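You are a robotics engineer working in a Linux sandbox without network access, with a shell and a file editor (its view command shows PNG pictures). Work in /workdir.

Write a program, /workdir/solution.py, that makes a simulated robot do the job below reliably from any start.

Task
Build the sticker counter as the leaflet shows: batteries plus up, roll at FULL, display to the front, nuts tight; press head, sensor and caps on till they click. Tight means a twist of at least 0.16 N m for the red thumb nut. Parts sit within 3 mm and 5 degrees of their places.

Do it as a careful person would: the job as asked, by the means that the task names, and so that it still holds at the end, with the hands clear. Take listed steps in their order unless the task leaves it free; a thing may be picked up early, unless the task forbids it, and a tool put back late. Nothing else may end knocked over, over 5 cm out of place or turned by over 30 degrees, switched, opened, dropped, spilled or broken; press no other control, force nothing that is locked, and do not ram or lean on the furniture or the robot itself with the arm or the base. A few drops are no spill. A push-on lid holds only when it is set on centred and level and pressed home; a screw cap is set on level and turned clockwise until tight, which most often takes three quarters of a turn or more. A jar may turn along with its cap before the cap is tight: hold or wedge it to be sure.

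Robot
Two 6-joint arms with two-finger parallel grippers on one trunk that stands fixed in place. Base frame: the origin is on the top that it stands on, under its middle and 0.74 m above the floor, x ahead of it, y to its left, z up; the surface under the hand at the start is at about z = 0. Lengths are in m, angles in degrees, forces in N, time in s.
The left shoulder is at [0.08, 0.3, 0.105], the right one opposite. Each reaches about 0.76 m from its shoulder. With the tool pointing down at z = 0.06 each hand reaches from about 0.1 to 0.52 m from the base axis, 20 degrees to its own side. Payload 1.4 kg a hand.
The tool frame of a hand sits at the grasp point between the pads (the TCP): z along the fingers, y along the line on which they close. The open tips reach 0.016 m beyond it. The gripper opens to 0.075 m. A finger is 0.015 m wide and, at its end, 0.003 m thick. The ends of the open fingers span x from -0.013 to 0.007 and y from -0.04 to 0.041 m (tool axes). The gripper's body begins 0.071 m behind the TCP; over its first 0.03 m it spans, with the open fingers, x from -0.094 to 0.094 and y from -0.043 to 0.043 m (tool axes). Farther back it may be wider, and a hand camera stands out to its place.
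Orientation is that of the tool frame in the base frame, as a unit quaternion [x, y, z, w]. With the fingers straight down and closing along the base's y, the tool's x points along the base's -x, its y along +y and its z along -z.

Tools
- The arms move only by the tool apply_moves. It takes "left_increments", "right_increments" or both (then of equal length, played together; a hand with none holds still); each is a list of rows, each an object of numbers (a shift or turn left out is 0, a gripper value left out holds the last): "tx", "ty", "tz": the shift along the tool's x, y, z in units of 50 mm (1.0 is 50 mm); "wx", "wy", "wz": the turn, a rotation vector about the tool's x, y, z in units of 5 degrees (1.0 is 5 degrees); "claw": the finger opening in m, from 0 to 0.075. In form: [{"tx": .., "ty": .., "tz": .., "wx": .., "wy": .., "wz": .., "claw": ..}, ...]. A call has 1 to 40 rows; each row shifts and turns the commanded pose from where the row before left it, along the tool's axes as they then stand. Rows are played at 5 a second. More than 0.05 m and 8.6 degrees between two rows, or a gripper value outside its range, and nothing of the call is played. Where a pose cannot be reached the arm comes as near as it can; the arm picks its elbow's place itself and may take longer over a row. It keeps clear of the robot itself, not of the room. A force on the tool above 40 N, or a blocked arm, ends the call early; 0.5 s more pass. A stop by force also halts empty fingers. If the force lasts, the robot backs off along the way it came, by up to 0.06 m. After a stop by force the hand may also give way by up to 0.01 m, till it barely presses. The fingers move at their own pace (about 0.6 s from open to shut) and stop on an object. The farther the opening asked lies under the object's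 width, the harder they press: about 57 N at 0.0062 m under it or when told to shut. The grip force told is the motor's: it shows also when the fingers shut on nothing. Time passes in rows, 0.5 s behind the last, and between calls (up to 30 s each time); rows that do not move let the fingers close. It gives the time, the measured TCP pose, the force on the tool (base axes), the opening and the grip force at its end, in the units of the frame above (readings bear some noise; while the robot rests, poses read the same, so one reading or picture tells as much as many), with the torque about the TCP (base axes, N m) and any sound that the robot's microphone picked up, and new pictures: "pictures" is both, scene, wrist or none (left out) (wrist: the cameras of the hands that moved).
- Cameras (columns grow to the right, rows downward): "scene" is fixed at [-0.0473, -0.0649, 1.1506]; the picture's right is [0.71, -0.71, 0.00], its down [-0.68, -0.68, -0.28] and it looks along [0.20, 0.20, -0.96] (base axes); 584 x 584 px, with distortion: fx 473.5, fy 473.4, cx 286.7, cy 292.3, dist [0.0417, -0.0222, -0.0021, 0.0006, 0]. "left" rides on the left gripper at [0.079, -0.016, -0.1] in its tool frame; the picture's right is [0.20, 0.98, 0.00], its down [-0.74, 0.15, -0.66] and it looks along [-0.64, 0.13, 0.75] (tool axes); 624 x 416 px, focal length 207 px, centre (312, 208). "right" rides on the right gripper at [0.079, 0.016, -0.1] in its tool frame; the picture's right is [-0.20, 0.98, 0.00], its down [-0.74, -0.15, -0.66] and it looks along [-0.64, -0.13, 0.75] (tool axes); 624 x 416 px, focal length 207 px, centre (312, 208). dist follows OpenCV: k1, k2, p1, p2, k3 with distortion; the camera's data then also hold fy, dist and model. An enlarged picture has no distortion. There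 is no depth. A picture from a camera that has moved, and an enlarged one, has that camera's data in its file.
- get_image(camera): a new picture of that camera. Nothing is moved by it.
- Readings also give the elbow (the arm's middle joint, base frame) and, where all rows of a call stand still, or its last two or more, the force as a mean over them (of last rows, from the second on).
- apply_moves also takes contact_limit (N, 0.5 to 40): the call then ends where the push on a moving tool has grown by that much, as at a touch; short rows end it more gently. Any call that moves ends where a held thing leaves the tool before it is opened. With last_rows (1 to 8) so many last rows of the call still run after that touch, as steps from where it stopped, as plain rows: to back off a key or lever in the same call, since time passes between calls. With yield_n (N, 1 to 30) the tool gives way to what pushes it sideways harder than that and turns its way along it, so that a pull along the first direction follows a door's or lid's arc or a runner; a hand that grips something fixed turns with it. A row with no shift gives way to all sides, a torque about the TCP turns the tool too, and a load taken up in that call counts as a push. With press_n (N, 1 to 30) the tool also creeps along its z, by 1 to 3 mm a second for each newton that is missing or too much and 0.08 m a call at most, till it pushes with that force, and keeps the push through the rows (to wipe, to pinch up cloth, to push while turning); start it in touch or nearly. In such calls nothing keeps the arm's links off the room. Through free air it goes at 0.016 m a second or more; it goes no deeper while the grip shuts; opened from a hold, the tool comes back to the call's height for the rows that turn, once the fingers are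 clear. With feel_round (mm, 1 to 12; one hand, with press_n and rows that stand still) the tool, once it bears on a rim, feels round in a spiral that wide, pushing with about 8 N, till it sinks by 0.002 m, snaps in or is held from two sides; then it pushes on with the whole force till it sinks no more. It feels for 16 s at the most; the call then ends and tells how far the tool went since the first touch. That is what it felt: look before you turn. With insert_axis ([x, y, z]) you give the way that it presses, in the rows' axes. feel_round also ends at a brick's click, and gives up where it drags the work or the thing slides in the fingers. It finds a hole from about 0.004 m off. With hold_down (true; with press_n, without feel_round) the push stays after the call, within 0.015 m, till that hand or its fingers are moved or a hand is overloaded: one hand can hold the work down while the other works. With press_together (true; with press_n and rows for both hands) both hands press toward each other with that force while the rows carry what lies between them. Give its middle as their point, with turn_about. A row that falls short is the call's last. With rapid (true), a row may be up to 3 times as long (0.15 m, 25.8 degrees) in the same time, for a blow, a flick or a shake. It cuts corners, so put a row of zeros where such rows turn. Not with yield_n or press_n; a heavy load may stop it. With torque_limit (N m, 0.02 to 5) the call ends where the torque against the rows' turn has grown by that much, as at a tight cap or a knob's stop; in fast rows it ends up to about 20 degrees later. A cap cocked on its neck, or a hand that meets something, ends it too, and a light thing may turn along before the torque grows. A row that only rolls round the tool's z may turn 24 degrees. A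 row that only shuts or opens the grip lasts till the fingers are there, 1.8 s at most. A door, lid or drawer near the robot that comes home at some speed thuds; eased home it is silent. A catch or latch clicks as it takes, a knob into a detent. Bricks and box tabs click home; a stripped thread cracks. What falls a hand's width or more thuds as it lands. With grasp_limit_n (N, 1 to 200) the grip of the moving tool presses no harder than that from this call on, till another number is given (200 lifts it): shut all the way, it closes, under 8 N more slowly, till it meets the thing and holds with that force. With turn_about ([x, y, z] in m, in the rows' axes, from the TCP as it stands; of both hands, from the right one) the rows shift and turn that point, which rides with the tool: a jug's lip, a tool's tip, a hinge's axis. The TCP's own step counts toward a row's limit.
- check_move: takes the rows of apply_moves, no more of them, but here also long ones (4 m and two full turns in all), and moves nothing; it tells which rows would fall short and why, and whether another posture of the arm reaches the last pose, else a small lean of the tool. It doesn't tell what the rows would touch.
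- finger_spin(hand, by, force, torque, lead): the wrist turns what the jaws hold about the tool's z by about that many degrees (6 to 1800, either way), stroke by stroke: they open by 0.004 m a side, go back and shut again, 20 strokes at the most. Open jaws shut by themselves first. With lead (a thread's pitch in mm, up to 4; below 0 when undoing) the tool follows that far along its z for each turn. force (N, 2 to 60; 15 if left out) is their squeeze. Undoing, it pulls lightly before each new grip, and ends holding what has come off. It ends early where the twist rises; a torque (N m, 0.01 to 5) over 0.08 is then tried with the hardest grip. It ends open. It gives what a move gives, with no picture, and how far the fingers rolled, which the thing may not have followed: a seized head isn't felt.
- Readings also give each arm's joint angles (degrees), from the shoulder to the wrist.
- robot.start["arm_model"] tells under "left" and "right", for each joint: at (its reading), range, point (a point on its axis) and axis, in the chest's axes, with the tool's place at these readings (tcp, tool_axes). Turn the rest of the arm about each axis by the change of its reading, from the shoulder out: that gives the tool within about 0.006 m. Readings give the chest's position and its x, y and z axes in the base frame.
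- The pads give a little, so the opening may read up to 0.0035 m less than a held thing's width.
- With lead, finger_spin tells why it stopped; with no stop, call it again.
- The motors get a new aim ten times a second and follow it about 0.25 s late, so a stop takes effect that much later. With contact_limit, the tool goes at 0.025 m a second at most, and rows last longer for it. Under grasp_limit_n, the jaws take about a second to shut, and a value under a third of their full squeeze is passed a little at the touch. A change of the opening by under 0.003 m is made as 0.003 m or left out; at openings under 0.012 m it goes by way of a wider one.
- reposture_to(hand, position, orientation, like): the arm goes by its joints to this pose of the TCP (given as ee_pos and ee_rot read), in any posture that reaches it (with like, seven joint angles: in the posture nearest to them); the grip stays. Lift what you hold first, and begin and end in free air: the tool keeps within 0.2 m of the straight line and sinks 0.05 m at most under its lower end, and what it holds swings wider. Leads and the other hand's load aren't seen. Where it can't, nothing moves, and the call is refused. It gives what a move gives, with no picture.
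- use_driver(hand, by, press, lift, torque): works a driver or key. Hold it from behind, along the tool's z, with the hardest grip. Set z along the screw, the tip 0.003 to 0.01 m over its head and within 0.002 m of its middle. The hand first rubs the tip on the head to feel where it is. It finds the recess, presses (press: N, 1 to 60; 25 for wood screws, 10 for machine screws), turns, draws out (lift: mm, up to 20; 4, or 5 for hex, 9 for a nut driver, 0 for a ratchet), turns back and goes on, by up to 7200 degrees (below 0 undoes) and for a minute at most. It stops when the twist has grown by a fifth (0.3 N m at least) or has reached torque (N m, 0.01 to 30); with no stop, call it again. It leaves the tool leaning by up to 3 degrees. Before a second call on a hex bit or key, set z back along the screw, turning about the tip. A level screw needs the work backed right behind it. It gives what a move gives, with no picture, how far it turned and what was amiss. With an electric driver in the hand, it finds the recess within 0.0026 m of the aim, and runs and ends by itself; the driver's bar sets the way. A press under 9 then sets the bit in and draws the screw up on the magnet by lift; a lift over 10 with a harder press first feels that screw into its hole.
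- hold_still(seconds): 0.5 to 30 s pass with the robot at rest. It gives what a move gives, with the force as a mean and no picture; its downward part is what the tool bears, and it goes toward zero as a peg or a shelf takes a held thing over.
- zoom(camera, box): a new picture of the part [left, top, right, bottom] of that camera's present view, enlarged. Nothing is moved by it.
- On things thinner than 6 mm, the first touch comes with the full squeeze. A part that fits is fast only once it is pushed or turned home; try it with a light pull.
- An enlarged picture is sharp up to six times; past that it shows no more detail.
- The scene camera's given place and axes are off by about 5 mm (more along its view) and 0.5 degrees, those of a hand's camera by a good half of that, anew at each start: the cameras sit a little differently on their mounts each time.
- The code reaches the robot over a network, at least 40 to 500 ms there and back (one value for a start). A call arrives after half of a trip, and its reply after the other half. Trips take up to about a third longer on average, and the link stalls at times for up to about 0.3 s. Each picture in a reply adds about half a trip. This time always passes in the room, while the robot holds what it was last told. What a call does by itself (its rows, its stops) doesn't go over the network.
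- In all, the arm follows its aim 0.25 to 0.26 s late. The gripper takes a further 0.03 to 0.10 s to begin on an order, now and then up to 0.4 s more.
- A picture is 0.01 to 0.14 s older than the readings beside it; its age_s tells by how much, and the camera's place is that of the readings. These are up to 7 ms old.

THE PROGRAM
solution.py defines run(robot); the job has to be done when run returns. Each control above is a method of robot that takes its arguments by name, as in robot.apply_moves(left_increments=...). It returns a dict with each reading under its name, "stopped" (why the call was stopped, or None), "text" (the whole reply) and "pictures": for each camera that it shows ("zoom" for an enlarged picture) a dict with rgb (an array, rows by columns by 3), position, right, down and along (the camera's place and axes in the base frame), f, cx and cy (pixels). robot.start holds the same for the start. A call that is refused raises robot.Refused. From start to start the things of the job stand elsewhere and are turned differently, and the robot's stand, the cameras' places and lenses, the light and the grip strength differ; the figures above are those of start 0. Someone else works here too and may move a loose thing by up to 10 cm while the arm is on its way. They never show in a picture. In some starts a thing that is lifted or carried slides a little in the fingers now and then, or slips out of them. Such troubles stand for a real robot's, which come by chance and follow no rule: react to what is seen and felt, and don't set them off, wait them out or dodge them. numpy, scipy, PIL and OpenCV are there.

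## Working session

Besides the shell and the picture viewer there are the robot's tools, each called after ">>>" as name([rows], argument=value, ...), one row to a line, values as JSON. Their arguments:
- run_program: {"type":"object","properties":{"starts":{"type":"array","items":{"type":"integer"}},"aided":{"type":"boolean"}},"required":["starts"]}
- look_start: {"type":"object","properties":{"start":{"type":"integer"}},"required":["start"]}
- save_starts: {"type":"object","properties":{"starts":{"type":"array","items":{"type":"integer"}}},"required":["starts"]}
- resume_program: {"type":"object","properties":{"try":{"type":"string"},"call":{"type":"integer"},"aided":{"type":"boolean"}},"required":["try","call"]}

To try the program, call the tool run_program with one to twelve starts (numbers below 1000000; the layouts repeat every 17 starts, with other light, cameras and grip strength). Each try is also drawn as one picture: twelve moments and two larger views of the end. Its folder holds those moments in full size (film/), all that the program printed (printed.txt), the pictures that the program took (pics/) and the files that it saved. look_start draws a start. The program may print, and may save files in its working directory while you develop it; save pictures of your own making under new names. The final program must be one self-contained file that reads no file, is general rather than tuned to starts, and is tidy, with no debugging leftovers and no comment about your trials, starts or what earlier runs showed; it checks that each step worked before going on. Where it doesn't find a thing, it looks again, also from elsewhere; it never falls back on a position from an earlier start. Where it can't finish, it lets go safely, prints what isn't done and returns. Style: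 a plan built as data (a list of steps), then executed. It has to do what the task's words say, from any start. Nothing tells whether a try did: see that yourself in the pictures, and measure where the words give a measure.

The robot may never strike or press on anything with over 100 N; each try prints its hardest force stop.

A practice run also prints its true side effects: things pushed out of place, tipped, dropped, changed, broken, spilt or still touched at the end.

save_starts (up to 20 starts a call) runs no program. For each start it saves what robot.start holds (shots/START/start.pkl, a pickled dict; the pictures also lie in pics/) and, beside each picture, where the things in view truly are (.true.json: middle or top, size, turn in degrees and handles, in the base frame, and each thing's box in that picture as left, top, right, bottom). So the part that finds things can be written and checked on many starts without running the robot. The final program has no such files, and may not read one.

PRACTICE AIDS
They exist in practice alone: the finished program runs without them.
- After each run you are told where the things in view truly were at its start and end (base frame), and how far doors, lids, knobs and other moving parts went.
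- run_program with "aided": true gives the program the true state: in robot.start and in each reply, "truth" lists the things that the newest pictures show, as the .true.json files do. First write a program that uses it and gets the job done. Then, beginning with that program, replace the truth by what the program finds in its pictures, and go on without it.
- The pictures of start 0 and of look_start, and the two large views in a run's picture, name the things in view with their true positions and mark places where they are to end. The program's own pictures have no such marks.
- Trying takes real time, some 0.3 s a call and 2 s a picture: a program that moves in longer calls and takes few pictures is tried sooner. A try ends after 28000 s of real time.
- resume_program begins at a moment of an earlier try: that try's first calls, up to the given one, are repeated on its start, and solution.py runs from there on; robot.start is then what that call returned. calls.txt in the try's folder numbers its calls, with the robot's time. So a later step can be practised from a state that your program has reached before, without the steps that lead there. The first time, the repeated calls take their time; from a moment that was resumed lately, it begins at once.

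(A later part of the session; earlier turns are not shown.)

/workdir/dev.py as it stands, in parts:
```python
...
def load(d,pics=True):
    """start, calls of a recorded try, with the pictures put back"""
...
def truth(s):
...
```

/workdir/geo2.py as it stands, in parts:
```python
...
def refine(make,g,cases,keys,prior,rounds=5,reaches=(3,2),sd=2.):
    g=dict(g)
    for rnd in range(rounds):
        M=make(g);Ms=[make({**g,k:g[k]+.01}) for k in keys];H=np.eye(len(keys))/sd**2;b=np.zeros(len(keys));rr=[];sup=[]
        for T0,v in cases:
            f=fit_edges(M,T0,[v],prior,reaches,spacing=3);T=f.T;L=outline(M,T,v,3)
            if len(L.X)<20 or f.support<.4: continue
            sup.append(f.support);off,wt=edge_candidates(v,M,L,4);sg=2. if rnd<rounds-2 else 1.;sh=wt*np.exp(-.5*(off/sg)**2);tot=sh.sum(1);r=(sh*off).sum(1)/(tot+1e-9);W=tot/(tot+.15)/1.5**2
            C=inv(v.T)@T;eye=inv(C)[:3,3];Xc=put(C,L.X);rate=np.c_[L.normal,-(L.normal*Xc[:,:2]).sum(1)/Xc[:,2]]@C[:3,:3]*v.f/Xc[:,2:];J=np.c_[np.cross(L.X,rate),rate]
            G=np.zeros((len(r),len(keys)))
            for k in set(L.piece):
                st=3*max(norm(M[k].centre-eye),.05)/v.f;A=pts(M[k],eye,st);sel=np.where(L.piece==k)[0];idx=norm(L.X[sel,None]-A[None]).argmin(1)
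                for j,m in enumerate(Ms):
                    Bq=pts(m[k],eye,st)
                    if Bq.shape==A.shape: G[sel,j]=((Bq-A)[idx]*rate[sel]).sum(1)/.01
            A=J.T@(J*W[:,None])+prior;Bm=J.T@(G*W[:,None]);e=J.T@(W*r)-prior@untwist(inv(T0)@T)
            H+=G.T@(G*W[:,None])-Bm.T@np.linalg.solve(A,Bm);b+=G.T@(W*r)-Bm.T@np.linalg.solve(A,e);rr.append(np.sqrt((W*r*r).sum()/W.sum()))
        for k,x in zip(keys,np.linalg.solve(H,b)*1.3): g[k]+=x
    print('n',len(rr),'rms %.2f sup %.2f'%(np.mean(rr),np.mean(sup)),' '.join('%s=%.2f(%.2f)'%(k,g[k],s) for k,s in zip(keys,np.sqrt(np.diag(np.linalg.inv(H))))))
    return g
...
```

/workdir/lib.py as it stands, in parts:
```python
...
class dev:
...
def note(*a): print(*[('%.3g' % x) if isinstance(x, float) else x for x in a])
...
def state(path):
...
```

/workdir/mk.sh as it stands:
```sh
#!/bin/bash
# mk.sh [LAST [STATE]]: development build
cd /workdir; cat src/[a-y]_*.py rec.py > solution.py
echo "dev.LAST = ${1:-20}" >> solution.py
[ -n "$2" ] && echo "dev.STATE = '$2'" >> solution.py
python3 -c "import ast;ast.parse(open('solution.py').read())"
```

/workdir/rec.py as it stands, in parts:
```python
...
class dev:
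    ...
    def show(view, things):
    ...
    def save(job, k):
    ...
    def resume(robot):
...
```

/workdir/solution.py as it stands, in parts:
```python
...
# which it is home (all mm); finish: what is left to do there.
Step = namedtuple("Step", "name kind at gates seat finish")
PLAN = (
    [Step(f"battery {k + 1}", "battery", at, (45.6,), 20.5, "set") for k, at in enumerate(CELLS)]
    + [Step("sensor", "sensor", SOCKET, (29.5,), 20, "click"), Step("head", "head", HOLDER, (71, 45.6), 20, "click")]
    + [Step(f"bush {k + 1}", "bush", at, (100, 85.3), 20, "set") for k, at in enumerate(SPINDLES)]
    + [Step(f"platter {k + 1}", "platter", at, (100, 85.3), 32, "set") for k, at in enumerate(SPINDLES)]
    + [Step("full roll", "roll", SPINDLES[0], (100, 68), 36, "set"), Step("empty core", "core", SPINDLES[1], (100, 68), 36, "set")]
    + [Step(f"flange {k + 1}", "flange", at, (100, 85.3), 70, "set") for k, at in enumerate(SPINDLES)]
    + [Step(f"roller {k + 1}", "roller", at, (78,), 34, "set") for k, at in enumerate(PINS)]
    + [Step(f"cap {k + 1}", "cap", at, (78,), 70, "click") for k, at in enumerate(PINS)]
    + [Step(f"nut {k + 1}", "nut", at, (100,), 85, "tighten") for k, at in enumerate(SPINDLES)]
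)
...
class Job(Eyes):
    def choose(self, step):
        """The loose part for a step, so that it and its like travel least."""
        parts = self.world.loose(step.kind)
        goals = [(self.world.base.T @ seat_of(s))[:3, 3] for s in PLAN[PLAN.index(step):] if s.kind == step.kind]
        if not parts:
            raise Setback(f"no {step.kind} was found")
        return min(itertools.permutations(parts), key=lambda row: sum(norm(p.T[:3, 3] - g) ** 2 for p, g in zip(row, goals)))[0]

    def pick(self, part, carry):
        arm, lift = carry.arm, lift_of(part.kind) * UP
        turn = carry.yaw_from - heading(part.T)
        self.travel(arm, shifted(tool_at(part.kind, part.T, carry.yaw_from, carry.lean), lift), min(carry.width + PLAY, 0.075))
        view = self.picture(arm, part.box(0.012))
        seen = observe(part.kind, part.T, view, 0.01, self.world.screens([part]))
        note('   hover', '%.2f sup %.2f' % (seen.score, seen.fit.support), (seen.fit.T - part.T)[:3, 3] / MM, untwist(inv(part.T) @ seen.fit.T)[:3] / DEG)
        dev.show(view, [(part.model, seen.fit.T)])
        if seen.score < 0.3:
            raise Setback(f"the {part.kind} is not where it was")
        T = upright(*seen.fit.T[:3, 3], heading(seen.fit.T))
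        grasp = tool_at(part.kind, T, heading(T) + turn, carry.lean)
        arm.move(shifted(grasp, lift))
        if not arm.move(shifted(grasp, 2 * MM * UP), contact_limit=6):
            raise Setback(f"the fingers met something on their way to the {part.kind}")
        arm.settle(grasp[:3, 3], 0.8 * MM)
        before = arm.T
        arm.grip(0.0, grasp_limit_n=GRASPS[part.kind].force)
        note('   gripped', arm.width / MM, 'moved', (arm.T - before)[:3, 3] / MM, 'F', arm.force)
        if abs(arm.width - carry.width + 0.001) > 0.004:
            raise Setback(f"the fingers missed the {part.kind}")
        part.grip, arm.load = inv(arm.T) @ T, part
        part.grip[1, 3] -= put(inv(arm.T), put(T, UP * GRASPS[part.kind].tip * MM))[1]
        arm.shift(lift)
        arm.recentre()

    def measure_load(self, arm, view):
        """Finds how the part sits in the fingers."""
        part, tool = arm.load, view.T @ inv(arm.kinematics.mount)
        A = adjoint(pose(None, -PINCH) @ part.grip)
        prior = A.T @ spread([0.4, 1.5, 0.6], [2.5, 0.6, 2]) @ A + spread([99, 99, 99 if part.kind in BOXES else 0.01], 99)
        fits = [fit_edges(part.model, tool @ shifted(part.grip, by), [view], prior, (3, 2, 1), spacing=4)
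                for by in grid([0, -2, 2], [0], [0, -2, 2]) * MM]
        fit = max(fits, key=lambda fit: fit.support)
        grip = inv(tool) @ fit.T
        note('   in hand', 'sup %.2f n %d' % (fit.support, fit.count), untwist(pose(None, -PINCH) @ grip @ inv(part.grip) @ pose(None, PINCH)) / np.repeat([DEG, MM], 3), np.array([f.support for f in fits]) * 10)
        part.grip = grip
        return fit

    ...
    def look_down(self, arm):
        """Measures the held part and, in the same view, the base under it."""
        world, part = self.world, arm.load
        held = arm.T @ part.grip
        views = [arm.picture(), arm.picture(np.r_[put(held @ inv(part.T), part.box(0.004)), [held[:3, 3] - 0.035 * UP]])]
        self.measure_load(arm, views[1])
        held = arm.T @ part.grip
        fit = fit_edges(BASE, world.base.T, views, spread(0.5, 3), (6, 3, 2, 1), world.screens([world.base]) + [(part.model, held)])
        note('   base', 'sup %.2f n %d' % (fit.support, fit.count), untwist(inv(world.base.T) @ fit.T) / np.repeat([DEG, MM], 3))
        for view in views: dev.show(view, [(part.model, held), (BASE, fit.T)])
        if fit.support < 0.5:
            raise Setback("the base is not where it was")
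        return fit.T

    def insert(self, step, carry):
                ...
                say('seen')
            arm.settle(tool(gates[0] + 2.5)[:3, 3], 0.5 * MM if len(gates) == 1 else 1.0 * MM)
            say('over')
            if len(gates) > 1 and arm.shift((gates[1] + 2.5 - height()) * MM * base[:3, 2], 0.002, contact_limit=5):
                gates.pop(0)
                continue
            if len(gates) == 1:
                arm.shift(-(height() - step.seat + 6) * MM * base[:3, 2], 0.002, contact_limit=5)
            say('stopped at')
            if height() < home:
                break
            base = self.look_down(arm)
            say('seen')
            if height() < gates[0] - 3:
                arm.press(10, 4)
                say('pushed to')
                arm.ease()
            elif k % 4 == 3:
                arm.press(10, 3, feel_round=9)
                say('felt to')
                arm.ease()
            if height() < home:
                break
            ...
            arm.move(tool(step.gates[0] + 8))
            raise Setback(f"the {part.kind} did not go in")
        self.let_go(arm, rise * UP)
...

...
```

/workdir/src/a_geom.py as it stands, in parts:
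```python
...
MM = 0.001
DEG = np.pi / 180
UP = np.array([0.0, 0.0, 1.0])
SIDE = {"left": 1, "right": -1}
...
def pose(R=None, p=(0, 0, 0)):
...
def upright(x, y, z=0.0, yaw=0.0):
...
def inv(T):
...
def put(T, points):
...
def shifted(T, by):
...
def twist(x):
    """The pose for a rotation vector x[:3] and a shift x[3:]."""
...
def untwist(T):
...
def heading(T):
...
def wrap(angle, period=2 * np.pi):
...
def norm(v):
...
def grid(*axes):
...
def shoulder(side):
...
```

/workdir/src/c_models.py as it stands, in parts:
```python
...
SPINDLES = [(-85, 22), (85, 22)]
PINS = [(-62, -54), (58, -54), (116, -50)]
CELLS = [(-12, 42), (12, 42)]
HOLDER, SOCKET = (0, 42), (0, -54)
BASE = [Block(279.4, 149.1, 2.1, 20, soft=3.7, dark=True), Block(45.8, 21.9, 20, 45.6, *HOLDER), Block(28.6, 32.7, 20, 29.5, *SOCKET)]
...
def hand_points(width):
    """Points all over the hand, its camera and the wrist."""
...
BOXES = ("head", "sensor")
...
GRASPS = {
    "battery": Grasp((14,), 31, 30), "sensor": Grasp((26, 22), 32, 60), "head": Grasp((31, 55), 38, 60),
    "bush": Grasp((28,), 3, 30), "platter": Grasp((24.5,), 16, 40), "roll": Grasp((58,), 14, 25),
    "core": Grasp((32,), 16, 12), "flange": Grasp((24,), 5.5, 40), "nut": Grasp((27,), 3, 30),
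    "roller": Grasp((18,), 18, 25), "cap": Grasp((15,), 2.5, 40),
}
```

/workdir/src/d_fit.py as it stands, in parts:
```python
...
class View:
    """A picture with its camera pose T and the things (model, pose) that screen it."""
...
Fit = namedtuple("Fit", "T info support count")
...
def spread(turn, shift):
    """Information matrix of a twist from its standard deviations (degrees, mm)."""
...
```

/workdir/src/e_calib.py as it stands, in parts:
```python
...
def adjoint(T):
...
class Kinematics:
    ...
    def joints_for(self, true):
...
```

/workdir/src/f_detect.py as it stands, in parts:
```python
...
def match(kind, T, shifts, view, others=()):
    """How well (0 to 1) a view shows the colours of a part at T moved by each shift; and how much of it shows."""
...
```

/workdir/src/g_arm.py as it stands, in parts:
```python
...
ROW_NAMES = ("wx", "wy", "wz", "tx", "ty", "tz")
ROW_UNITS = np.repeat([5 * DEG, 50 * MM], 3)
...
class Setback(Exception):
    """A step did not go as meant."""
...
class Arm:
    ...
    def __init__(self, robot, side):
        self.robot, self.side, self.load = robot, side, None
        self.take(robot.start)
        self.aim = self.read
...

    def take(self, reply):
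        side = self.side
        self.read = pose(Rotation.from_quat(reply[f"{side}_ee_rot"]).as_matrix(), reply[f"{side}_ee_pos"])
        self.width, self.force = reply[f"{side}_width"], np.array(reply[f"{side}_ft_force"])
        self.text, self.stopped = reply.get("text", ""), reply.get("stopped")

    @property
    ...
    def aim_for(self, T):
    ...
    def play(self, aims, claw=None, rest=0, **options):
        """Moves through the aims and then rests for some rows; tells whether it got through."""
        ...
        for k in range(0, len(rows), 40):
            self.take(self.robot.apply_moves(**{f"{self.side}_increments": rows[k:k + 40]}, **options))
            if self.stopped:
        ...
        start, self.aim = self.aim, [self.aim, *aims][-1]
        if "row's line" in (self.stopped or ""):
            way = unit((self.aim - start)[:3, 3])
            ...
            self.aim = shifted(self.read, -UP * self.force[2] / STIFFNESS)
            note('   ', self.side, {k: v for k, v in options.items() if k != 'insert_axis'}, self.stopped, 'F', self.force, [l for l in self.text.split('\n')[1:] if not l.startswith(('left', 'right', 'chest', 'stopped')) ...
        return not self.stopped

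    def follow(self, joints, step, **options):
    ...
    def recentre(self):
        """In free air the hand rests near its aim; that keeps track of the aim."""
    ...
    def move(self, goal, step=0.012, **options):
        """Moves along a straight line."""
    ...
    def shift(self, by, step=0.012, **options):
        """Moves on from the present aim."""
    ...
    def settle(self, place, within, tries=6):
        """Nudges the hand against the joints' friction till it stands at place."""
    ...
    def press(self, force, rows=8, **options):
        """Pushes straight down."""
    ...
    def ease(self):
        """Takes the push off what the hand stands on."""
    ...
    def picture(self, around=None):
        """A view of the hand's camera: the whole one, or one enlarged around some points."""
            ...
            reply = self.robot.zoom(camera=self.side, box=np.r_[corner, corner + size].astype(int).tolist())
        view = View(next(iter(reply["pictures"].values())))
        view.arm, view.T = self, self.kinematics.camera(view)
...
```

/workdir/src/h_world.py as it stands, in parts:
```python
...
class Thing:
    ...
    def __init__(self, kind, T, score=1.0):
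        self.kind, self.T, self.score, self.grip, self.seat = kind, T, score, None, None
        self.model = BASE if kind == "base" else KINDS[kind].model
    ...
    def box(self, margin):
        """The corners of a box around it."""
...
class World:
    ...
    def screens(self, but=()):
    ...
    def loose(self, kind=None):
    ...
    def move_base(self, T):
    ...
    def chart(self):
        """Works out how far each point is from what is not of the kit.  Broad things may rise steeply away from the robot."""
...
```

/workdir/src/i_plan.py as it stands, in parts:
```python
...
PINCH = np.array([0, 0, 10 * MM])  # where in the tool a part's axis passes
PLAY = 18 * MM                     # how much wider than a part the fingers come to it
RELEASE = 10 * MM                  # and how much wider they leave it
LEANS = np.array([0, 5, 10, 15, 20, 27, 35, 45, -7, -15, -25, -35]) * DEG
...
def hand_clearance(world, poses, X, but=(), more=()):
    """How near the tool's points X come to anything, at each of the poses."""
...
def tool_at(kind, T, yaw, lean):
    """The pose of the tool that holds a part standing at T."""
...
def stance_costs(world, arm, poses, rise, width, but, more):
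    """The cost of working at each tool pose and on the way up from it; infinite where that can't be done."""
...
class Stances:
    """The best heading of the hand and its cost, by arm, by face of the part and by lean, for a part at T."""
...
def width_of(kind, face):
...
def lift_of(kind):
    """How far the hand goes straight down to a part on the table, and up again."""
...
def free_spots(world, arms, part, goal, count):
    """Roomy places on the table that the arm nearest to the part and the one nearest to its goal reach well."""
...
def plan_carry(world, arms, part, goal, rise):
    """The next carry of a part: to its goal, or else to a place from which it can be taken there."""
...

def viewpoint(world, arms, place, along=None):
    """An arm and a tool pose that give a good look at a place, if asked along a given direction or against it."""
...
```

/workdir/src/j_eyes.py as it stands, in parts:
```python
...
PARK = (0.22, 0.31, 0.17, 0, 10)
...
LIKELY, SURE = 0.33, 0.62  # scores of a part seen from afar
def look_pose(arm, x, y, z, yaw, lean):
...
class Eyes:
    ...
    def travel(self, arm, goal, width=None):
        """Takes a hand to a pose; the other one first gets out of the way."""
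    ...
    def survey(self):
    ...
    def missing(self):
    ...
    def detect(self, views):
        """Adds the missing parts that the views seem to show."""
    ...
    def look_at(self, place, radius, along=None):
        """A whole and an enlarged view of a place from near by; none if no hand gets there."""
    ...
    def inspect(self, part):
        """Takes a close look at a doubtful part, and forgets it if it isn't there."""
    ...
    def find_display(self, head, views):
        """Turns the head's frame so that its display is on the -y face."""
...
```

```bash
cd /workdir; cat x1.py; cat lib.py; cat smoke.py; cat fake0.py
```

```text
def _run(robot):
    job=dev.resume(robot);world=job.world;arm=job.arms[0];part=arm.load;step=PLAN[18]
    base=job.look_down(arm);z=94.
    tool=lambda z,yaw:tool_at('nut',base@upright(*np.multiply([*step.at,z],MM)),yaw,0)
    yaws=np.arange(180,-180,-8)*DEG;cost=stance_costs(world,arm,np.array([tool(85,y) for y in yaws]),.015,.036,[part],[])
    ok=cost<8;note('yaws',yaws[ok]/DEG);yaws=yaws[ok]
    y=heading(arm.T@pose(rot([0,np.pi,0])));part.grip=arm.load=None
    M=lambda r:np.array(r['left_moment'])
    arm.grip(.036)
    back=[u for u in yaws[::-1] if u>y]
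    for k in range(19):
        arm.play([arm.aim_for(tool(z,u)) for u in back]);arm.recentre()
        if k%2==0 or k>12:
            T=base@upright(*np.multiply([*step.at,z],MM))
            v=arm.picture(put(T,grid([-.02,.02],[-.02,.02],[-.01,.025])));f=max((fit_edges(part.model,shifted(T,UP*d*MM),[v],spread([.3,.3,.01],[.5,.5,3]),(3,2,1)) for d in(-3,0,3)),key=lambda f:f.support)
            note('nut at',put(inv(base),f.T[:3,3])/MM,f.support,'z was',z);dev.show(v,[(part.model,f.T)]);z=.5*z+.5*put(inv(base),f.T[:3,3])[2]/MM
        arm.grip(0,grasp_limit_n=20);m0=M(_LOG[-1][2])
        zs=np.maximum(z-1.25*(yaws[0]-yaws)/(2*np.pi),85)
        done=arm.play([arm.aim_for(tool(h,u)) for h,u in zip(zs[1:],yaws[1:])],torque_limit=.25)
        y=heading(arm.T@pose(rot([0,np.pi,0])));z=max(z-1.25*(yaws[0]-y)/(2*np.pi),85)
        note(k,'yaw %.0f'%(y/DEG),'M',m0*100,M(_LOG[-1][2])*100,'F',arm.force,'w %.1f'%(arm.width/MM),(arm.T-tool(z,y))[:3,3]/MM,_LOG[-1][2].get('heard'))
        if not done: dev.save(job,40+k)
        arm.grip(.036);back=[u for u in yaws[::-1] if u>y]
# loads the parts in src/ into one namespace for offline work
import glob as _g
from dev import *
class dev:
    show=staticmethod(lambda *a:0)
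def note(*a): print(*[('%.3g' % x) if isinstance(x, float) else x for x in a])
for _f in sorted(_g.glob('/workdir/src/[a-y]_*.py')): exec(compile(open(_f).read(),_f,'exec'))
from mont import mont
def draw(view,model,T,sc=1,col=(255,0,0),im=None,px=4,others=()):
    im=cv2.resize(view.rgb.astype(np.uint8),None,fx=sc,fy=sc,interpolation=cv2.INTER_CUBIC) if im is None else im
    for u in outline(model,T,view,px,others).uv: cv2.circle(im,tuple(np.round(((u+.5)*sc-.5)*16).astype(int)),10,col,-1,cv2.LINE_AA,4)
    return im
import gzip
def state(path):
    class U(pickle.Unpickler):
        def persistent_load(s,name): return None if name=='robot' else globals()[name]
    job=U(gzip.open(path,'rb')).load();return job
def views_of(d,job,first=0):
    """call number -> view, as the program had it"""
    st,log=load(d,False);A={a.side:a for a in job.arms};V={}
    for a in job.arms: a.take(st)
    for i,(n,kw,r) in enumerate(log):
        if isinstance(r,str): continue
        if 'left_ee_pos' in r:
            for a in job.arms: a.take(r)
        if n in('zoom','get_image') and kw['camera'] in A and i+1>=first:
            a=A[kw['camera']];p=list(r['pictures'].values())[0];v=View(dict(p,rgb=rd(p['file'])));v.arm=a;v.T=a.kinematics.camera(v);v.screens=[(hand_screen(a.width),inv(a.kinematics.mount))];v.tool=v.T@inv(a.kinematics.mount);v.width=a.width
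            V[i+1]=v
    return V,log
def up(im): return np.ascontiguousarray(im[::-1,::-1])
U6=np.repeat([DEG,MM],3)
from lib import *
import sys,time
r=Replay(sys.argv[1]);t=time.time()
try: run(r) if 0 else (lambda j:(j.survey(),[j.fit(s) for s in PLAN]))(Job(r))
except Replay.End as e: print('end',e,r.i,time.time()-t)
from lib import *
import sys,time
j=state(sys.argv[1]);j.world.chart()
for step in PLAN[j.done:]:
    t=time.time();part=j.choose(step);note(step.name)
    for _ in range(3):
        goal=j.world.base.T@seat_of(step)
        try: c=plan_carry(j.world,j.arms,part,goal,(step.gates[0]-step.seat)*MM+HOVER)
        except Setback as e: print(e);break
        part.T=c.to
        if c.to is goal: break
    part.seat=seat_of(step);part.T=goal
```

```bash
cd /workdir; ls runs | tr '\n' ' '; cat dev.py; cat > t.py <<'E'
from lib import *
import glob
for d in sorted(glob.glob('runs/01[0-6]_*')):
    try: st,log=load(d,False)
    except Exception as e: continue
    for i,(n,kw,r) in enumerate(log):
        if isinstance(r,dict) and (r.get('heard') and 'snap' not in str(r.get('heard')) or 'left the tool' in str(r.get('stopped'))):
            s='left' if 'left_increments' in kw else 'right'
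            print(d,i,n,len(kw.get(s+'_increments',[])),r['t'],r['stopped'],repr(r.get('heard')),r[s+'_width'],r[s+'_grip_force'],r[s+'_ee_pos'],'prev',[(l[0],l[2].get('t'),l[2].get(s+'_width'),l[2].get(s+'_ee_pos')) for l in log[i-2:i]])
E
python3 t.py
```

```text
002_start0 003_start0 004_start2 004_start8 005_start12 005_start16 005_start4 005_start5 006_start0 006_start1 006_start10 006_start11 006_start14 006_start15 006_start2 006_start3 006_start6 006_start7 006_start8 006_start9 007_start0 008_start0 009_start0 010_start0 011_start1 011_start2 011_start3 011_start6 012_start2 012_start3 012_start6 013_start6 014_start6 015_start6 016_start6 import pickle,glob,os,json,numpy as np,cv2
np.set_printoptions(precision=2,suppress=True,linewidth=200)
def rd(f): return cv2.imread(f)[...,::-1].copy()
def load(d,pics=True):
    """start, calls of a recorded try, with the pictures put back"""
    start,log=pickle.load(open(d+'/rec.pkl','rb'))
    files=sorted(glob.glob(d+'/pics/*.png'),key=lambda f:int(os.path.basename(f).split('_')[0]))
    first=[f for f in files if os.path.basename(f).startswith('000')];files=[f for f in files if f not in first]
    for c,p in start.get('pictures',{}).items():
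        if os.path.exists(f'{d}/pics/000_{c}.png'): p['file']=f'{d}/pics/000_{c}.png';p['rgb']=rd(p['file'])
    n=sum(len(r.get('pictures',{})) for _,_,r in log if isinstance(r,dict));files=files[len(files)-n:] if n else []
    for name,kw,r in log:
        if isinstance(r,dict):
            for c,p in r.get('pictures',{}).items():
                f=next(f for f in files if f.endswith(c+'.png'));files.remove(f);p['file']=f
                if pics: p['rgb']=rd(f)
    return start,log
class Replay:
    class Refused(Exception): pass
    class End(BaseException): pass
    def __init__(s,d,stop=None): s.start,s.log=load(d,False);s.i=0;s.stop=stop or len(s.log)
    def __getattr__(s,name):
        def call(**kw):
            if s.i>=s.stop: raise s.End()
            n,k,r=s.log[s.i];s.i+=1
            if n!=name: raise s.End(f'call {s.i}: {n} recorded, {name} asked')
            if isinstance(r,str): raise s.Refused(r)
            r=dict(r);r['pictures']={c:dict(p,rgb=rd(p['file'])) for c,p in r.get('pictures',{}).items()}
            return r
        return call
def truth(s):
    a={}
    for c in ['scene','left','right']:
        for x in json.load(open(f'/workdir/shots/{s%17}/pics/000_{c}.true.json'))['things']: a[(x['name'],tuple(x['centre']))]=x
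    return list(a.values())
runs/012_start2 139 apply_moves 16 287.2 None 'pop' 0.0212 49.8 [0.2205, 0.311, 0.1713] prev [('apply_moves', 282.9, 0.0313, [0.2973, 0.018, 0.0845]), ('zoom', None, None, None)]
runs/012_start3 115 apply_moves 27 215.4 stopped in row 20 (left hand): the held thing left the tool; the commanded pose is now the measured one None 0.0 40.4 [0.288, 0.0737, 0.1638] prev [('apply_moves', 209.2, 0.0253, [0.3232, -0.0723, 0.0541]), ('apply_moves', 210.6, 0.0253, [0.3222, -0.0714, 0.0904])]
```

```bash
cd /workdir; cat > t.py <<'E'
from lib import *
import json
for s in range(17):
    b=[x for x in truth(s) if 'base' in x['name'] or 'counter' in x['name']][0]
    T=upright(*b['centre'][:2],0,b.get('turn',b.get('yaw',0))*DEG)
    print(s,b['name'],np.array(b['centre'][:2])*1000,b.get('turn'),[[int(norm((put(T,[x*MM,y*MM,0])-shoulder(sd))[:2])*1000) for sd in SIDE] for x,y in SPINDLES])
print(b)
E
python3 t.py
```

```text
0 sticker counter base [335. 120.] None [[311, 585], [398, 447]]
1 sticker counter base [344. 127.] None [[316, 596], [401, 460]]
2 sticker counter base [292.  76.] None [[249, 424], [375, 508]]
3 sticker counter base [335. 120.] None [[311, 585], [398, 447]]
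4 sticker counter base [337.  10.] None [[366, 497], [477, 370]]
5 sticker counter base [330.  36.] None [[339, 511], [456, 387]]
6 sticker counter base [337. 123.] None [[312, 589], [397, 451]]
7 sticker counter base [229. -29.] None [[320, 301], [395, 389]]
8 sticker counter base [ 353. -249.] None [[559, 341], [708, 318]]
9 sticker counter base [ 343. -181.] None [[498, 365], [643, 308]]
10 sticker counter base [ 335. -180.] None [[494, 360], [638, 299]]
11 sticker counter base [ 349. -181.] None [[505, 373], [645, 309]]
12 sticker counter base [329. -12.] None [[367, 472], [492, 356]]
13 sticker counter base [355. 126.] None [[329, 601], [409, 465]]
14 sticker counter base [333. 108.] None [[301, 570], [410, 448]]
15 sticker counter base [ 335. -180.] None [[494, 360], [638, 299]]
16 sticker counter base [275.   4.] None [[305, 347], [403, 444]]
{'name': 'sticker counter base', 'centre': [0.275, 0.004, 0.05], 'size': [0.28, 0.15, 0.1], 'yaw': 2.0, 'tilt': 0, 'foot_top_z': [0.0, 0.1], 'box': [548, 0, 624, 99]}
```

```bash
cd /workdir; cp -r src old/src_0545; python3 - <<'E'
import re
p='src/g_arm.py';s=open(p).read()
s=s.replace('''        self.robot, self.side, self.load = robot, side, None
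''','''        self.robot, self.side, self.load, self.sounds = robot, side, None, ""
''')
s=s.replace('''        self.text, self.stopped = reply.get("text", ""), reply.get("stopped")
''','''        self.stopped = reply.get("stopped") or ""
        self.sounds += reply.get("heard") or ""
        if reply.get('heard'): note('    heard', reply['heard'])

    def holds(self):
        return self.load is not None and self.width > self.load.width - 4 * MM and "left the tool" not in self.stopped
''')
s=s.replace('''in (self.stopped or ""):''','''in self.stopped:''')
s=s.replace('''            note('   ', self.side, {k: v for k, v in options.items() if k != 'insert_axis'}, self.stopped, 'F', self.force, [l for l in self.text.split('\\n')[1:] if not l.startswith(('left', 'right', 'chest', 'stopped'))])
''','''            note('   ', self.side, {k: v for k, v in options.items() if k != 'insert_axis'}, self.stopped, 'F', self.force)
        if self.load is not None and not self.holds():
            raise Setback(f"the {self.load.kind} slipped out of the fingers")
''')
s=s.replace('''        view = View(next(''','''        self.sounds += reply.get("heard") or ""
        view = View(next(''')
open(p,'w').write(s)
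p='src/i_plan.py';s=open(p).read()
s=s.replace('''def viewpoint(''','''def plan_strokes(world, arms, nut):
    """The arm that can turn a nut farthest in one go, and the headings that it goes through, clockwise."""
    runs = []
    for arm in arms:
        out = nut.T[:3, 3] - shoulder(arm.side)
        yaws = np.arctan2(out[1], out[0]) + np.arange(112, -113, -8) * DEG
        poses = np.array([tool_at("nut", shifted(nut.T, -0.01 * UP), yaw, 0) for yaw in yaws])
        able = stance_costs(world, arm, poses, 0.04, width_of("nut", 0) + RELEASE, [nut], []) < 8
        runs += [(arm, yaws[list(run)]) for ok, run in itertools.groupby(range(len(yaws)), lambda k: able[k]) if ok]
    if not runs:
        raise Setback("no hand can turn the nut")
    return max(runs, key=lambda run: len(run[1]) - 10 * norm(nut.T[:3, 3] - shoulder(run[0].side)))


def viewpoint(''')
open(p,'w').write(s)
E
cat > src/k_job.py <<'E'


# ---------------------------------------------------------------- the job

# at: the place on the base; gates: the heights of the part's foot at which it has to pass something; seat: that at
# which it is home (all mm); finish: what is left to do there.
Step = namedtuple("Step", "name kind at gates seat finish")
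PLAN = (
    [Step(f"battery {k + 1}", "battery", at, (45.6,), 20.5, "set") for k, at in enumerate(CELLS)]
    + [Step("sensor", "sensor", SOCKET, (29.5,), 20, "click"), Step("head", "head", HOLDER, (71, 45.6), 20, "click")]
    + [Step(f"bush {k + 1}", "bush", at, (100, 85.3), 20, "set") for k, at in enumerate(SPINDLES)]
    + [Step(f"platter {k + 1}", "platter", at, (100, 85.3), 32, "set") for k, at in enumerate(SPINDLES)]
    + [Step("full roll", "roll", SPINDLES[0], (100, 68), 36, "set"), Step("empty core", "core", SPINDLES[1], (100, 68), 36, "set")]
    + [Step(f"flange {k + 1}", "flange", at, (100, 85.3), 70, "set") for k, at in enumerate(SPINDLES)]
    + [Step(f"nut {k + 1}", "nut", at, (100,), 85, "tighten") for k, at in enumerate(SPINDLES)]
    + [Step(f"roller {k + 1}", "roller", at, (78,), 34, "set") for k, at in enumerate(PINS)]
    + [Step(f"cap {k + 1}", "cap", at, (78,), 70, "click") for k, at in enumerate(PINS)]
)
HOVER = 8 * MM
PITCH, TIGHT = 1.3, 0.25  # the nuts' thread (mm a turn) and the twist to which they are turned (N m)


def on_axis(step, height, spin=0.0):
    """The pose on the base of a step's part with its foot at a height (mm)."""
    return upright(*np.multiply([*step.at, height], MM), spin)


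def rise_of(step):
    """How far the hand goes straight up from a part that it has fitted."""
    return max((step.gates[0] - step.seat) * MM + HOVER, lift_of(step.kind))


class Job(Eyes):
    def __init__(self, robot):
        super().__init__(robot)
        self.fitted = {}
        self.subject = None

    def choose(self, step):
        """The loose part for a step, so that it and its like travel least."""
        parts = self.world.loose(step.kind)
        goals = [(self.world.base.T @ on_axis(s, s.seat))[:3, 3] for s in PLAN[PLAN.index(step):] if s.kind == step.kind]
        if not parts:
            raise Setback(f"no {step.kind} was found")
        return min(itertools.permutations(parts), key=lambda row: sum(norm(p.T[:3, 3] - g) ** 2 for p, g in zip(row, goals)))[0]

    def pick(self, part, carry):
        arm, lift, opening = carry.arm, lift_of(part.kind) * UP, min(carry.width + PLAY, 0.075)
        turn = carry.yaw_from - heading(part.T)
        self.travel(arm, shifted(tool_at(part.kind, part.T, carry.yaw_from, carry.lean), lift), opening)
        view = self.picture(arm, part.box(0.012))
        seen = observe(part.kind, part.T, view, 0.01, self.world.screens([part]))
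        note('   hover', '%.2f sup %.2f' % (seen.score, seen.fit.support), (seen.fit.T - part.T)[:3, 3] / MM, untwist(inv(part.T) @ seen.fit.T)[:3] / DEG)
        dev.show(view, [(part.model, seen.fit.T)])
        if seen.score < 0.3:
            raise Setback(f"the {part.kind} is not where it was")
        T = upright(*seen.fit.T[:3, 3], heading(seen.fit.T))
        grasp = tool_at(part.kind, T, heading(T) + turn, carry.lean)
        arm.move(shifted(grasp, lift))
        if not arm.move(shifted(grasp, 2 * MM * UP), contact_limit=6):
            arm.move(shifted(grasp, lift))
            raise Setback(f"the fingers met something on their way to the {part.kind}")
        arm.settle(grasp[:3, 3], 0.8 * MM)
        before = arm.T
        arm.grip(0.0, grasp_limit_n=GRASPS[part.kind].force)
        note('   gripped', arm.width / MM, 'moved', (arm.T - before)[:3, 3] / MM, 'F', arm.force)
        if abs(arm.width - carry.width + 0.001) > 0.004:
            arm.grip(opening)
            arm.move(shifted(grasp, lift))
            raise Setback(f"the fingers missed the {part.kind}")
        part.grip, part.width, arm.load = inv(arm.T) @ T, arm.width, part
        part.grip[1, 3] -= put(inv(arm.T), put(T, UP * GRASPS[part.kind].tip * MM))[1]
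        arm.shift(lift)
        arm.recentre()

    def measure_load(self, arm, view):
        """Finds how the part sits in the fingers; it may have slid there."""
        part, tool = arm.load, view.T @ inv(arm.kinematics.mount)
        A = adjoint(pose(None, -PINCH) @ part.grip)
        prior = A.T @ spread([0.4, 1.5, 0.6], [2.5, 0.6, 2]) @ A + spread([99, 99, 99 if part.kind in BOXES else 0.01], 99)
        fit = None
        for slides in (grid([0, -2, 2], [0], [0, -2, 2]), grid([-8, -5, -2, 2, 5, 8], [0], [-2, 1, 4, 7, 10])):
            fits = [fit_edges(part.model, tool @ shifted(part.grip, by), [view], prior, (3, 2, 1), spacing=4) for by in slides * MM]
            fit = max(fits + [fit] * (fit is not None), key=lambda fit: fit.support)
            if fit.support > 0.6:
                break
        grip = inv(tool) @ fit.T
        note('   in hand', 'sup %.2f n %d' % (fit.support, fit.count), untwist(pose(None, -PINCH) @ grip @ inv(part.grip) @ pose(None, PINCH)) / np.repeat([DEG, MM], 3), len(fits))
        part.grip = grip

    def put_down(self, arm, goal):
        """Stands the held part on the table, with the tool at about the pose goal."""
        part = arm.load
        lift = lift_of(part.kind) * UP
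        self.travel(arm, shifted(goal, lift))
        view = arm.picture(put(arm.T @ part.grip @ inv(part.T), part.box(0.006)))
        self.measure_load(arm, view)
        dev.show(view, [(part.model, arm.T @ part.grip)])
        T = arm.T @ part.grip
        down = upright(*T[:2, 3], 0, heading(T)) @ inv(part.grip)
        arm.move(shifted(down, 8 * MM * UP))
        arm.shift(-16 * MM * UP, 0.002, contact_limit=4)
        note('   down at', (arm.T @ part.grip)[:3, 3] / MM)
        self.let_go(arm, lift)
        part.T = upright(*part.T[:2, 3], 0, heading(part.T))

    def let_go(self, arm, lift):
        part = arm.load
        arm.ease()
        part.T, part.grip, arm.load = arm.T @ part.grip, None, None
        arm.grip(arm.width + RELEASE)
        arm.shift(lift)
        arm.recentre()

    def sight_base(self, views, others=()):
        """The pose of the base in the measure of the hand that took the views."""
        world = self.world
        fit = fit_edges(BASE, world.base.T, views, spread(0.5, 3), (6, 3, 2, 1), world.screens([world.base]) + list(others))
        note('   base', 'sup %.2f n %d' % (fit.support, fit.count), untwist(inv(world.base.T) @ fit.T) / np.repeat([DEG, MM], 3))
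        for view in views: dev.show(view, list(others) + [(BASE, fit.T)])
        if fit.support < 0.45:
            raise Setback("the base is not where it was")
        return fit.T

    def look_down(self, arm):
        """Measures the held part and, in the same view, the base under it."""
        part = arm.load
        held = arm.T @ part.grip
        views = [arm.picture(), arm.picture(np.r_[put(held @ inv(part.T), part.box(0.004)), [held[:3, 3] - 0.035 * UP]])]
        self.measure_load(arm, views[1])
        return self.sight_base(views, [(part.model, arm.T @ part.grip)])

    def lower(self, arm, step, base):
        """Threads the held part through its gates.  Returns the base's pose as last seen and the height (mm) reached."""
        part, gates = arm.load, list(step.gates)
        spin = 0 if part.kind in BOXES else heading(inv(base) @ arm.T @ part.grip)
        home = step.seat + 2 if step.finish == "set" else step.gates[-1] - 3

        def tool(z):
            return base @ on_axis(step, z, spin) @ inv(part.grip)

        def height():
            return put(inv(base), (arm.T @ part.grip)[:3, 3])[2] / MM

        def say(what): off = inv(base @ on_axis(step, 0)) @ arm.T @ part.grip; note('   %s %.1f' % (what, height()), off[:2, 3] / MM, 'tilt', off[:2, 2] / DEG, 'F', arm.force, 'w %.1f' % (arm.width / MM))
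        arm.move(tool(gates[0] + 3))
        for k in range(12):
            last = len(gates) == 1
            if last and k < 2 and height() > gates[0]:
                base = self.look_down(arm)
            arm.settle(tool(gates[0] + 2.5)[:3, 3], 0.5 * MM if last else 1.0 * MM)
            say('over')
            way = ((step.seat - 6 if last else gates[1] + 2.5) - height()) * MM * base[:3, 2]
            if arm.shift(way, 0.002, contact_limit=5) and not last:
                gates.pop(0)
                continue
            say('stopped at')
            if height() > home:
                base = self.look_down(arm)
                say('seen')
            if home < height() < gates[0] - 1.5:
                arm.press(10, 4)
                arm.ease()
                say('pushed to')
            elif home < height() and k % 4 == 3:
                arm.press(10, 3, feel_round=9)
                arm.ease()
                say('felt to')
            if height() <= home:
                return base, height()
            gates = [gate for gate in gates if gate < height() + 4] or [height()]
            gates[0] = min(gates[0], height())
            arm.move(tool(gates[0] + 2.5))
        arm.move(tool(step.gates[0] + 12), contact_limit=15)
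        raise Setback(f"the {part.kind} did not go in")

    def click(self, arm, step):
        """Presses the held part on till it clicks."""
        for _ in range(3):
            if "snap" in arm.sounds:
                return
            arm.press(28, 10)
            arm.ease()
        if "snap" not in arm.sounds:
            arm.shift(rise_of(step) * UP)
            raise Setback(f"the {step.kind} did not click")

    def height_of(self, arm, step, base, guess):
        """The height (mm) at which a picture shows a step's part, near the guess."""
        part = self.fitted[step]
        T = base @ on_axis(step, guess)
        view = self.picture(arm, put(T @ inv(part.T), part.box(0.012)))
        others = self.world.screens([part])
        prior = spread([0.3, 0.3, 1 if part.kind in BOXES else 0.01], [0.8, 0.8, 3])
        fit = max((fit_edges(part.model, shifted(T, by * MM * UP), [view], prior, (3, 2, 1), others, 4) for by in (0, -3, 3)),
                  key=lambda fit: fit.support)
        colour = match(part.kind, fit.T, np.zeros((1, 3)), view, others)[0][0]
        note('   placed', 'sup %.2f n %d col %.2f' % (fit.support, fit.count, colour), put(inv(base @ on_axis(step, step.seat)), fit.T[:3, 3]) / MM)
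        dev.show(view, [(part.model, fit.T)])
        return put(inv(base), fit.T[:3, 3])[2] / MM

    def insert(self, step, carry):
        arm, part = carry.arm, carry.arm.load
        hover = (step.gates[0] - step.seat) * MM + HOVER
        self.travel(arm, shifted(tool_at(part.kind, carry.to, carry.yaw_to, carry.lean), hover * UP))
        arm.sounds = ""
        base, height = self.lower(arm, step, self.look_down(arm))
        if step.finish == "click":
            self.click(arm, step)
        self.let_go(arm, rise_of(step) * UP)
        height = height if step.finish == "tighten" else step.seat
        self.fitted[step], part.seat = part, on_axis(step, height)
        self.world.move_base(upright(*base[:2, 3], 0, heading(base)))
        self.height_of(arm, step, base, height)

    def tighten(self, step):
        """Screws a nut down, stroke by stroke, till the twist stops it twice at its seat."""
        nut, opening = self.fitted[step], width_of("nut", 0) + RELEASE
        arm, yaws = plan_strokes(self.world, self.arms, nut)
        note('   strokes', arm.side, yaws[[0, -1]] / DEG)
        self.travel(arm, shifted(tool_at("nut", nut.T, yaws[0], 0), 0.03 * UP), opening)
        base, height, stops = self.sight_base([arm.picture(), arm.picture(nut.box(0.03))]), nut.seat[2, 3] / MM, 0

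        def tool(z, yaw):
            return tool_at("nut", base @ on_axis(step, max(z, step.seat)), yaw, 0)

        arm.move(tool(height, yaws[0]), contact_limit=8)
        for _ in range(int(30 * np.pi / np.ptp(yaws))):
            height = (height + self.height_of(arm, step, base, height)) / 2
            nut.seat = on_axis(step, height)
            if stops >= 2:
                break
            arm.settle(tool(height, yaws[0])[:3, 3], 1.2 * MM)
            arm.grip(0.0, grasp_limit_n=20)
            held = arm.width
            heights = height - PITCH * (yaws[0] - yaws) / (2 * np.pi)
            free = arm.play([arm.aim_for(tool(z - 0.5, yaw)) for z, yaw in zip(heights[1:], yaws[1:])], torque_limit=TIGHT)
            reached = int(abs(wrap(yaws - heading(arm.T) + np.pi)).argmin())
            height, stops = max(heights[reached], step.seat), 0 if free else stops + 1
            note('   stroke', reached, 'z %.1f w %.1f' % (height, held / MM), (arm.T - tool(height, yaws[reached]))[:3, 3] / MM, arm.force)
            arm.grip(opening)
            arm.play([arm.aim_for(tool(height, yaw)) for yaw in yaws[reached::-1]])
            arm.recentre()
        arm.shift(lift_of("nut") * UP)
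        arm.recentre()
        self.world.move_base(self.world.base.T)
        if stops < 2 or height > step.seat + 1.5:
            raise Setback("the nut is not tight")

    def bring(self, step):
        """Takes a part to its place, by way of the table if one grasp won't do."""
        part = self.subject = self.choose(step)
        for _ in range(4):
            goal = self.world.base.T @ on_axis(step, step.seat)
            carry = plan_carry(self.world, self.arms, part, goal, rise_of(step))
            self.pick(part, carry)
            if carry.to is goal:
                return self.insert(step, carry)
            self.put_down(carry.arm, tool_at(part.kind, carry.to, carry.yaw_to, carry.lean))
        raise Setback(f"the {part.kind} can't be brought to its place")

    def do(self, step):
        if step not in self.fitted:
            self.bring(step)
        if step.finish == "tighten":
            self.tighten(step)

    def park(self):
        for arm in self.arms:
            self.travel(arm, look_pose(arm, *PARK), 0.0)
E
cat > src/l_run.py <<'E'


def run(robot):
    job = dev.resume(robot) or Job(robot)
    if job.world.base is None:
        job.survey()
    for step in PLAN[job.__dict__.get('done', 0):dev.LAST]:
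        dev.save(job, PLAN.index(step))
        note(step.name.upper())
        for attempt in range(2):
            try:
                job.subject = None
                job.do(step)
                break
            except Setback as e:
                part, world = job.subject, job.world
                arm = next((a for a in job.arms if a.load), None)
                print(step.name, e, len(_LOG)); note('SETBACK', e, arm and (arm.T @ part.grip)[:3, 3] / MM); dev.save(job, 30 + PLAN.index(step))
                if part is None or part.seat is not None: break
                if arm and arm.holds():
                    spot = next(free_spots(world, [arm], part, world.base.T, 1))
                    halt = Stances(world, [arm], part, upright(*spot), lift_of(part.kind), PLAY)
                    k = abs(LEANS - np.arccos(-(part.grip[:3, 2][2])) * np.sign(-part.grip[0, 2])).argmin()
                    job.put_down(arm, tool_at(part.kind, halt.T, halt.yaw[0, 0, k], LEANS[k]))
                    continue
                place = (arm.T @ part.grip if arm else part.T)[:3, 3] * [1, 1, 0] + 0.02 * UP
                if arm: arm.load = None
                world.parts.remove(part)
                views = []
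                for along in (None, np.array([1., 0, 0]), np.array([0, 1., 0])):
                    views += job.look_at(place, 0.11, along)
                job.mistaken = []
                job.detect(views)
                for p in [p for p in world.loose() if p.score < SURE]: job.inspect(p)
                for head in world.loose('head') * (part.kind == 'head'): job.find_display(head, views)
                if part.kind in job.missing():
                    print('lost', part.kind); break
    job.park()
    dev.save(job, dev.LAST)
E
sed -i 's/self.kind, self.T, self.score, self.grip, self.seat = kind, T, score, None, None/self.kind, self.T, self.score, self.grip, self.width, self.seat = kind, T, score, None, None, None/' src/h_world.py
cat > fake1.py <<'E'
# a blind stand-in robot: moves as told, shows grey pictures; for catching plain errors
from lib import *
import sys
j=state(sys.argv[1]);j.world.chart();j.fitted={};j.subject=None
class R:
    class Refused(Exception): pass
    def __init__(s): s.T={a.side:a.read.copy() for a in j.arms};s.w={'left':0,'right':0};s.n=0
    def reply(s,stopped=None):
        r=dict(stopped=stopped,heard='snap')
        for k,T in s.T.items(): r.update({k+'_ee_pos':T[:3,3].tolist(),k+'_ee_rot':Rotation.from_matrix(T[:3,:3]).as_quat(),k+'_width':s.w[k],k+'_ft_force':[0,0,0]})
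        return r
    def apply_moves(s,**kw):
        s.n+=1;k='left' if 'left_increments' in kw else 'right';assert 1<=len(kw[k+'_increments'])<=40
        for row in kw[k+'_increments']:
            x=np.array([row[n] for n in ROW_NAMES])*ROW_UNITS;assert norm(x[:3])<8.6*DEG and norm(x[3:])<.05,x;s.T[k]=s.T[k]@twist(x)
            if 'claw' in row: s.w[k]=row['claw'] or ('grasp_limit_n' in kw)*(s.w[k]-(PLAY if j.subject.seat is None else RELEASE))
        return s.reply('torque' if 'torque_limit' in kw and j.subject.seat[2,3]<.0856 else None)
    def get_image(s,camera,box=None):
        a=[a for a in j.arms if a.side==camera][0];C=s.T[camera]@a.kinematics.told_mount
        return dict(pictures={camera:dict(rgb=np.random.randint(120,124,(416,624,3)),right=C[:3,0],down=C[:3,1],along=C[:3,2],position=C[:3,3],f=207,cx=312,cy=208)})
    zoom=get_image
r=R()
for a in j.arms: a.robot=r;a.sounds='';a.white=np.log([126.]*3)
_fe=fit_edges
def fit_edges(m,T,*a,**k): _fe(m,T,*a,**k);return Fit(T,np.eye(6),.9,99)
_ob=observe
def observe(*a): return _ob(*a)._replace(score=.9,fit=Fit(a[1],0,.9,99))
for step in PLAN[j.done:]:
    note(step.name);j.do(step)
j.park();print(r.n)
E
python3 fake1.py runs/012_start6/state00.pkl 2>&1 | grep -v "^    \(route\|settled\|base\|in hand\|over\|hover\|gripped\|placed\|stopped at\| heard\)" | tail -70; ls runs/012_start6/*.pkl
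```

```text
battery 1
   direct left 3.2 [-7. 90. 60.]
   route 0 short -2.0 ends 40.0 18.4 least 18.4
    heard snap
   hover 0.00 sup 0.00 [0. 0. 0.] [0. 0. 0.]
Traceback (most recent call last):
  File "/workdir/fake1.py", line 29, in <module>
    note(step.name);j.do(step)
                    ~~~~^^^^^^
  File "/workdir/src/k_job.py", line 264, in do
    self.bring(step)
    ~~~~~~~~~~^^^^^^
  File "/workdir/src/k_job.py", line 256, in bring
    self.pick(part, carry)
    ~~~~~~~~~^^^^^^^^^^^^^
  File "/workdir/src/k_job.py", line 56, in pick
    raise Setback(f"the {part.kind} is not where it was")
lib.Setback: the battery is not where it was
runs/012_start6/rec.pkl
runs/012_start6/state00.pkl
runs/012_start6/state01.pkl
runs/012_start6/state02.pkl
runs/012_start6/state03.pkl
```

```bash
cd /workdir; sed -i 's/^for step in PLAN\[j.done:\]:/import lib;lib.observe=observe;lib.fit_edges=fit_edges\n&/' fake1.py; python3 fake1.py runs/012_start6/state00.pkl 2>&1 | grep -v "^  *\(route\|settled\|base\|in hand\|over\|hover\|gripped\|placed\|stopped at\|heard\|direct\|chosen\|down\)" | tail -70
```

```text
battery 1
battery 2
sensor
head
bush 1
bush 2
platter 1
platter 2
full roll
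empty core
flange 1
flange 2
nut 1
Traceback (most recent call last):
  File "/workdir/fake1.py", line 30, in <module>
    note(step.name);j.do(step)
                    ~~~~^^^^^^
  File "/workdir/src/k_job.py", line 266, in do
    self.tighten(step)
    ~~~~~~~~~~~~^^^^^^
  File "/workdir/src/k_job.py", line 219, in tighten
    arm, yaws = plan_strokes(self.world, self.arms, nut)
                ~~~~~~~~~~~~^^^^^^^^^^^^^^^^^^^^^^^^^^^^
  File "/workdir/src/i_plan.py", line 145, in plan_strokes
    raise Setback("no hand can turn the nut")
lib.Setback: no hand can turn the nut
```

```bash
cd /workdir; python3 - <<'E'
p='src/i_plan.py';s=open(p).read()
s=s.replace('def plan_strokes(world, arms, nut):','def plan_strokes(world, arms, nut, T):').replace('turn a nut farthest','turn a nut at T farthest')
s=s.replace('out = nut.T[:3, 3] - shoulder','out = T[:3, 3] - shoulder').replace('shifted(nut.T, -0.01 * UP), yaw, 0)','T, yaw, 0)').replace('norm(nut.T[:3, 3] - shoulder(run','norm(T[:3, 3] - shoulder(run')
open(p,'w').write(s)
p='src/k_job.py';s=open(p).read()
s=s.replace('plan_strokes(self.world, self.arms, nut)','plan_strokes(self.world, self.arms, nut, self.world.base.T @ on_axis(step, step.seat))')
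open(p,'w').write(s)
E
python3 fake1.py runs/012_start6/state00.pkl 2>&1 | grep -v "^  *\(route\|settled\|base\|in hand\|over\|hover\|gripped\|placed\|stopped at\|heard\|direct\|chosen\|down\)" | tail -22; ./mk.sh; free -m
```

```text
flange 1
flange 2
nut 1
   strokes left [  95.05 -128.95]
    left {'torque_limit': 0.25} torque F [0 0 0]
   stroke 28 z 85.0 w 27.0 [ 0. -0.  0.] [0 0 0]
    left {'torque_limit': 0.25} torque F [0 0 0]
   stroke 28 z 85.0 w 27.0 [ 0. -0.  0.] [0 0 0]
nut 2
Traceback (most recent call last):
  File "/workdir/fake1.py", line 30, in <module>
    note(step.name);j.do(step)
                    ~~~~^^^^^^
  File "/workdir/src/k_job.py", line 266, in do
    self.tighten(step)
    ~~~~~~~~~~~~^^^^^^
  File "/workdir/src/k_job.py", line 219, in tighten
    arm, yaws = plan_strokes(self.world, self.arms, nut, self.world.base.T @ on_axis(step, step.seat))
                ~~~~~~~~~~~~^^^^^^^^^^^^^^^^^^^^^^^^^^^^^^^^^^^^^^^^^^^^^^^^^^^^^^^^^^^^^^^^^^^^^^^^^^
  File "/workdir/src/i_plan.py", line 145, in plan_strokes
    raise Setback("no hand can turn the nut")
lib.Setback: no hand can turn the nut
               total        used        free      shared  buff/cache   available
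Mem:            3984         374        3526          13         306        3610
Swap:              0           0           0
```

```bash
cd /workdir; cat > t.py <<'E'
from lib import *
j=state('runs/014_start6/state18.pkl');j.world.chart()
for step in PLAN[12:14]:
    T=j.world.base.T@on_axis(step,85)
    for arm in j.arms:
        out=T[:3,3]-shoulder(arm.side);yaws=np.arctan2(out[1],out[0])+np.arange(112,-113,-16)*DEG
        poses=np.array([tool_at('nut',T,y,0) for y in yaws]);print(arm.side,norm(out[:2]),stance_costs(j.world,arm,poses,.04,.037,[],[]))
        print((arm.kinematics.joints_for(shifted(poses[7],.04*UP)))/DEG,hand_clearance(j.world,poses,hand_points(.037))/MM)
E
python3 t.py
```

```text
left 0.311737996454736 [2.05 2.   2.01 2.07 2.17 2.29 2.38 2.41 2.38 2.29 2.18 2.07 2.01 1.99 2.04]
[-17.23  20.77  75.9   85.28   2.03  -1.18] [7.35 7.35 7.35 7.35 7.35 7.35 7.35 7.35 7.35 7.35 7.35 7.35 7.35 7.35 7.35]
right 0.5905667853118641 [inf inf inf inf inf inf inf inf inf inf inf inf inf inf inf]
[nan nan nan nan nan nan] [7.35 7.35 7.35 7.35 7.35 7.35 7.35 7.35 7.35 7.35 7.35 7.35 7.35 7.35 7.35]
left 0.3957038529811195 [inf inf inf inf inf inf inf inf inf inf inf inf inf inf inf]
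[-41.1   48.56  30.8  102.56   2.03  -0.75] [7.35 7.35 7.35 7.35 7.35 7.35 7.35 7.35 7.35 7.35 7.35 7.35 7.35 7.35 7.35]
right 0.4518523533885386 [inf inf inf inf inf inf inf inf inf inf inf inf inf inf inf]
[nan nan nan nan nan nan] [7.35 7.35 7.35 7.35 7.35 7.35 7.35 7.35 7.35 7.35 7.35 7.35 7.35 7.35 7.35]
```

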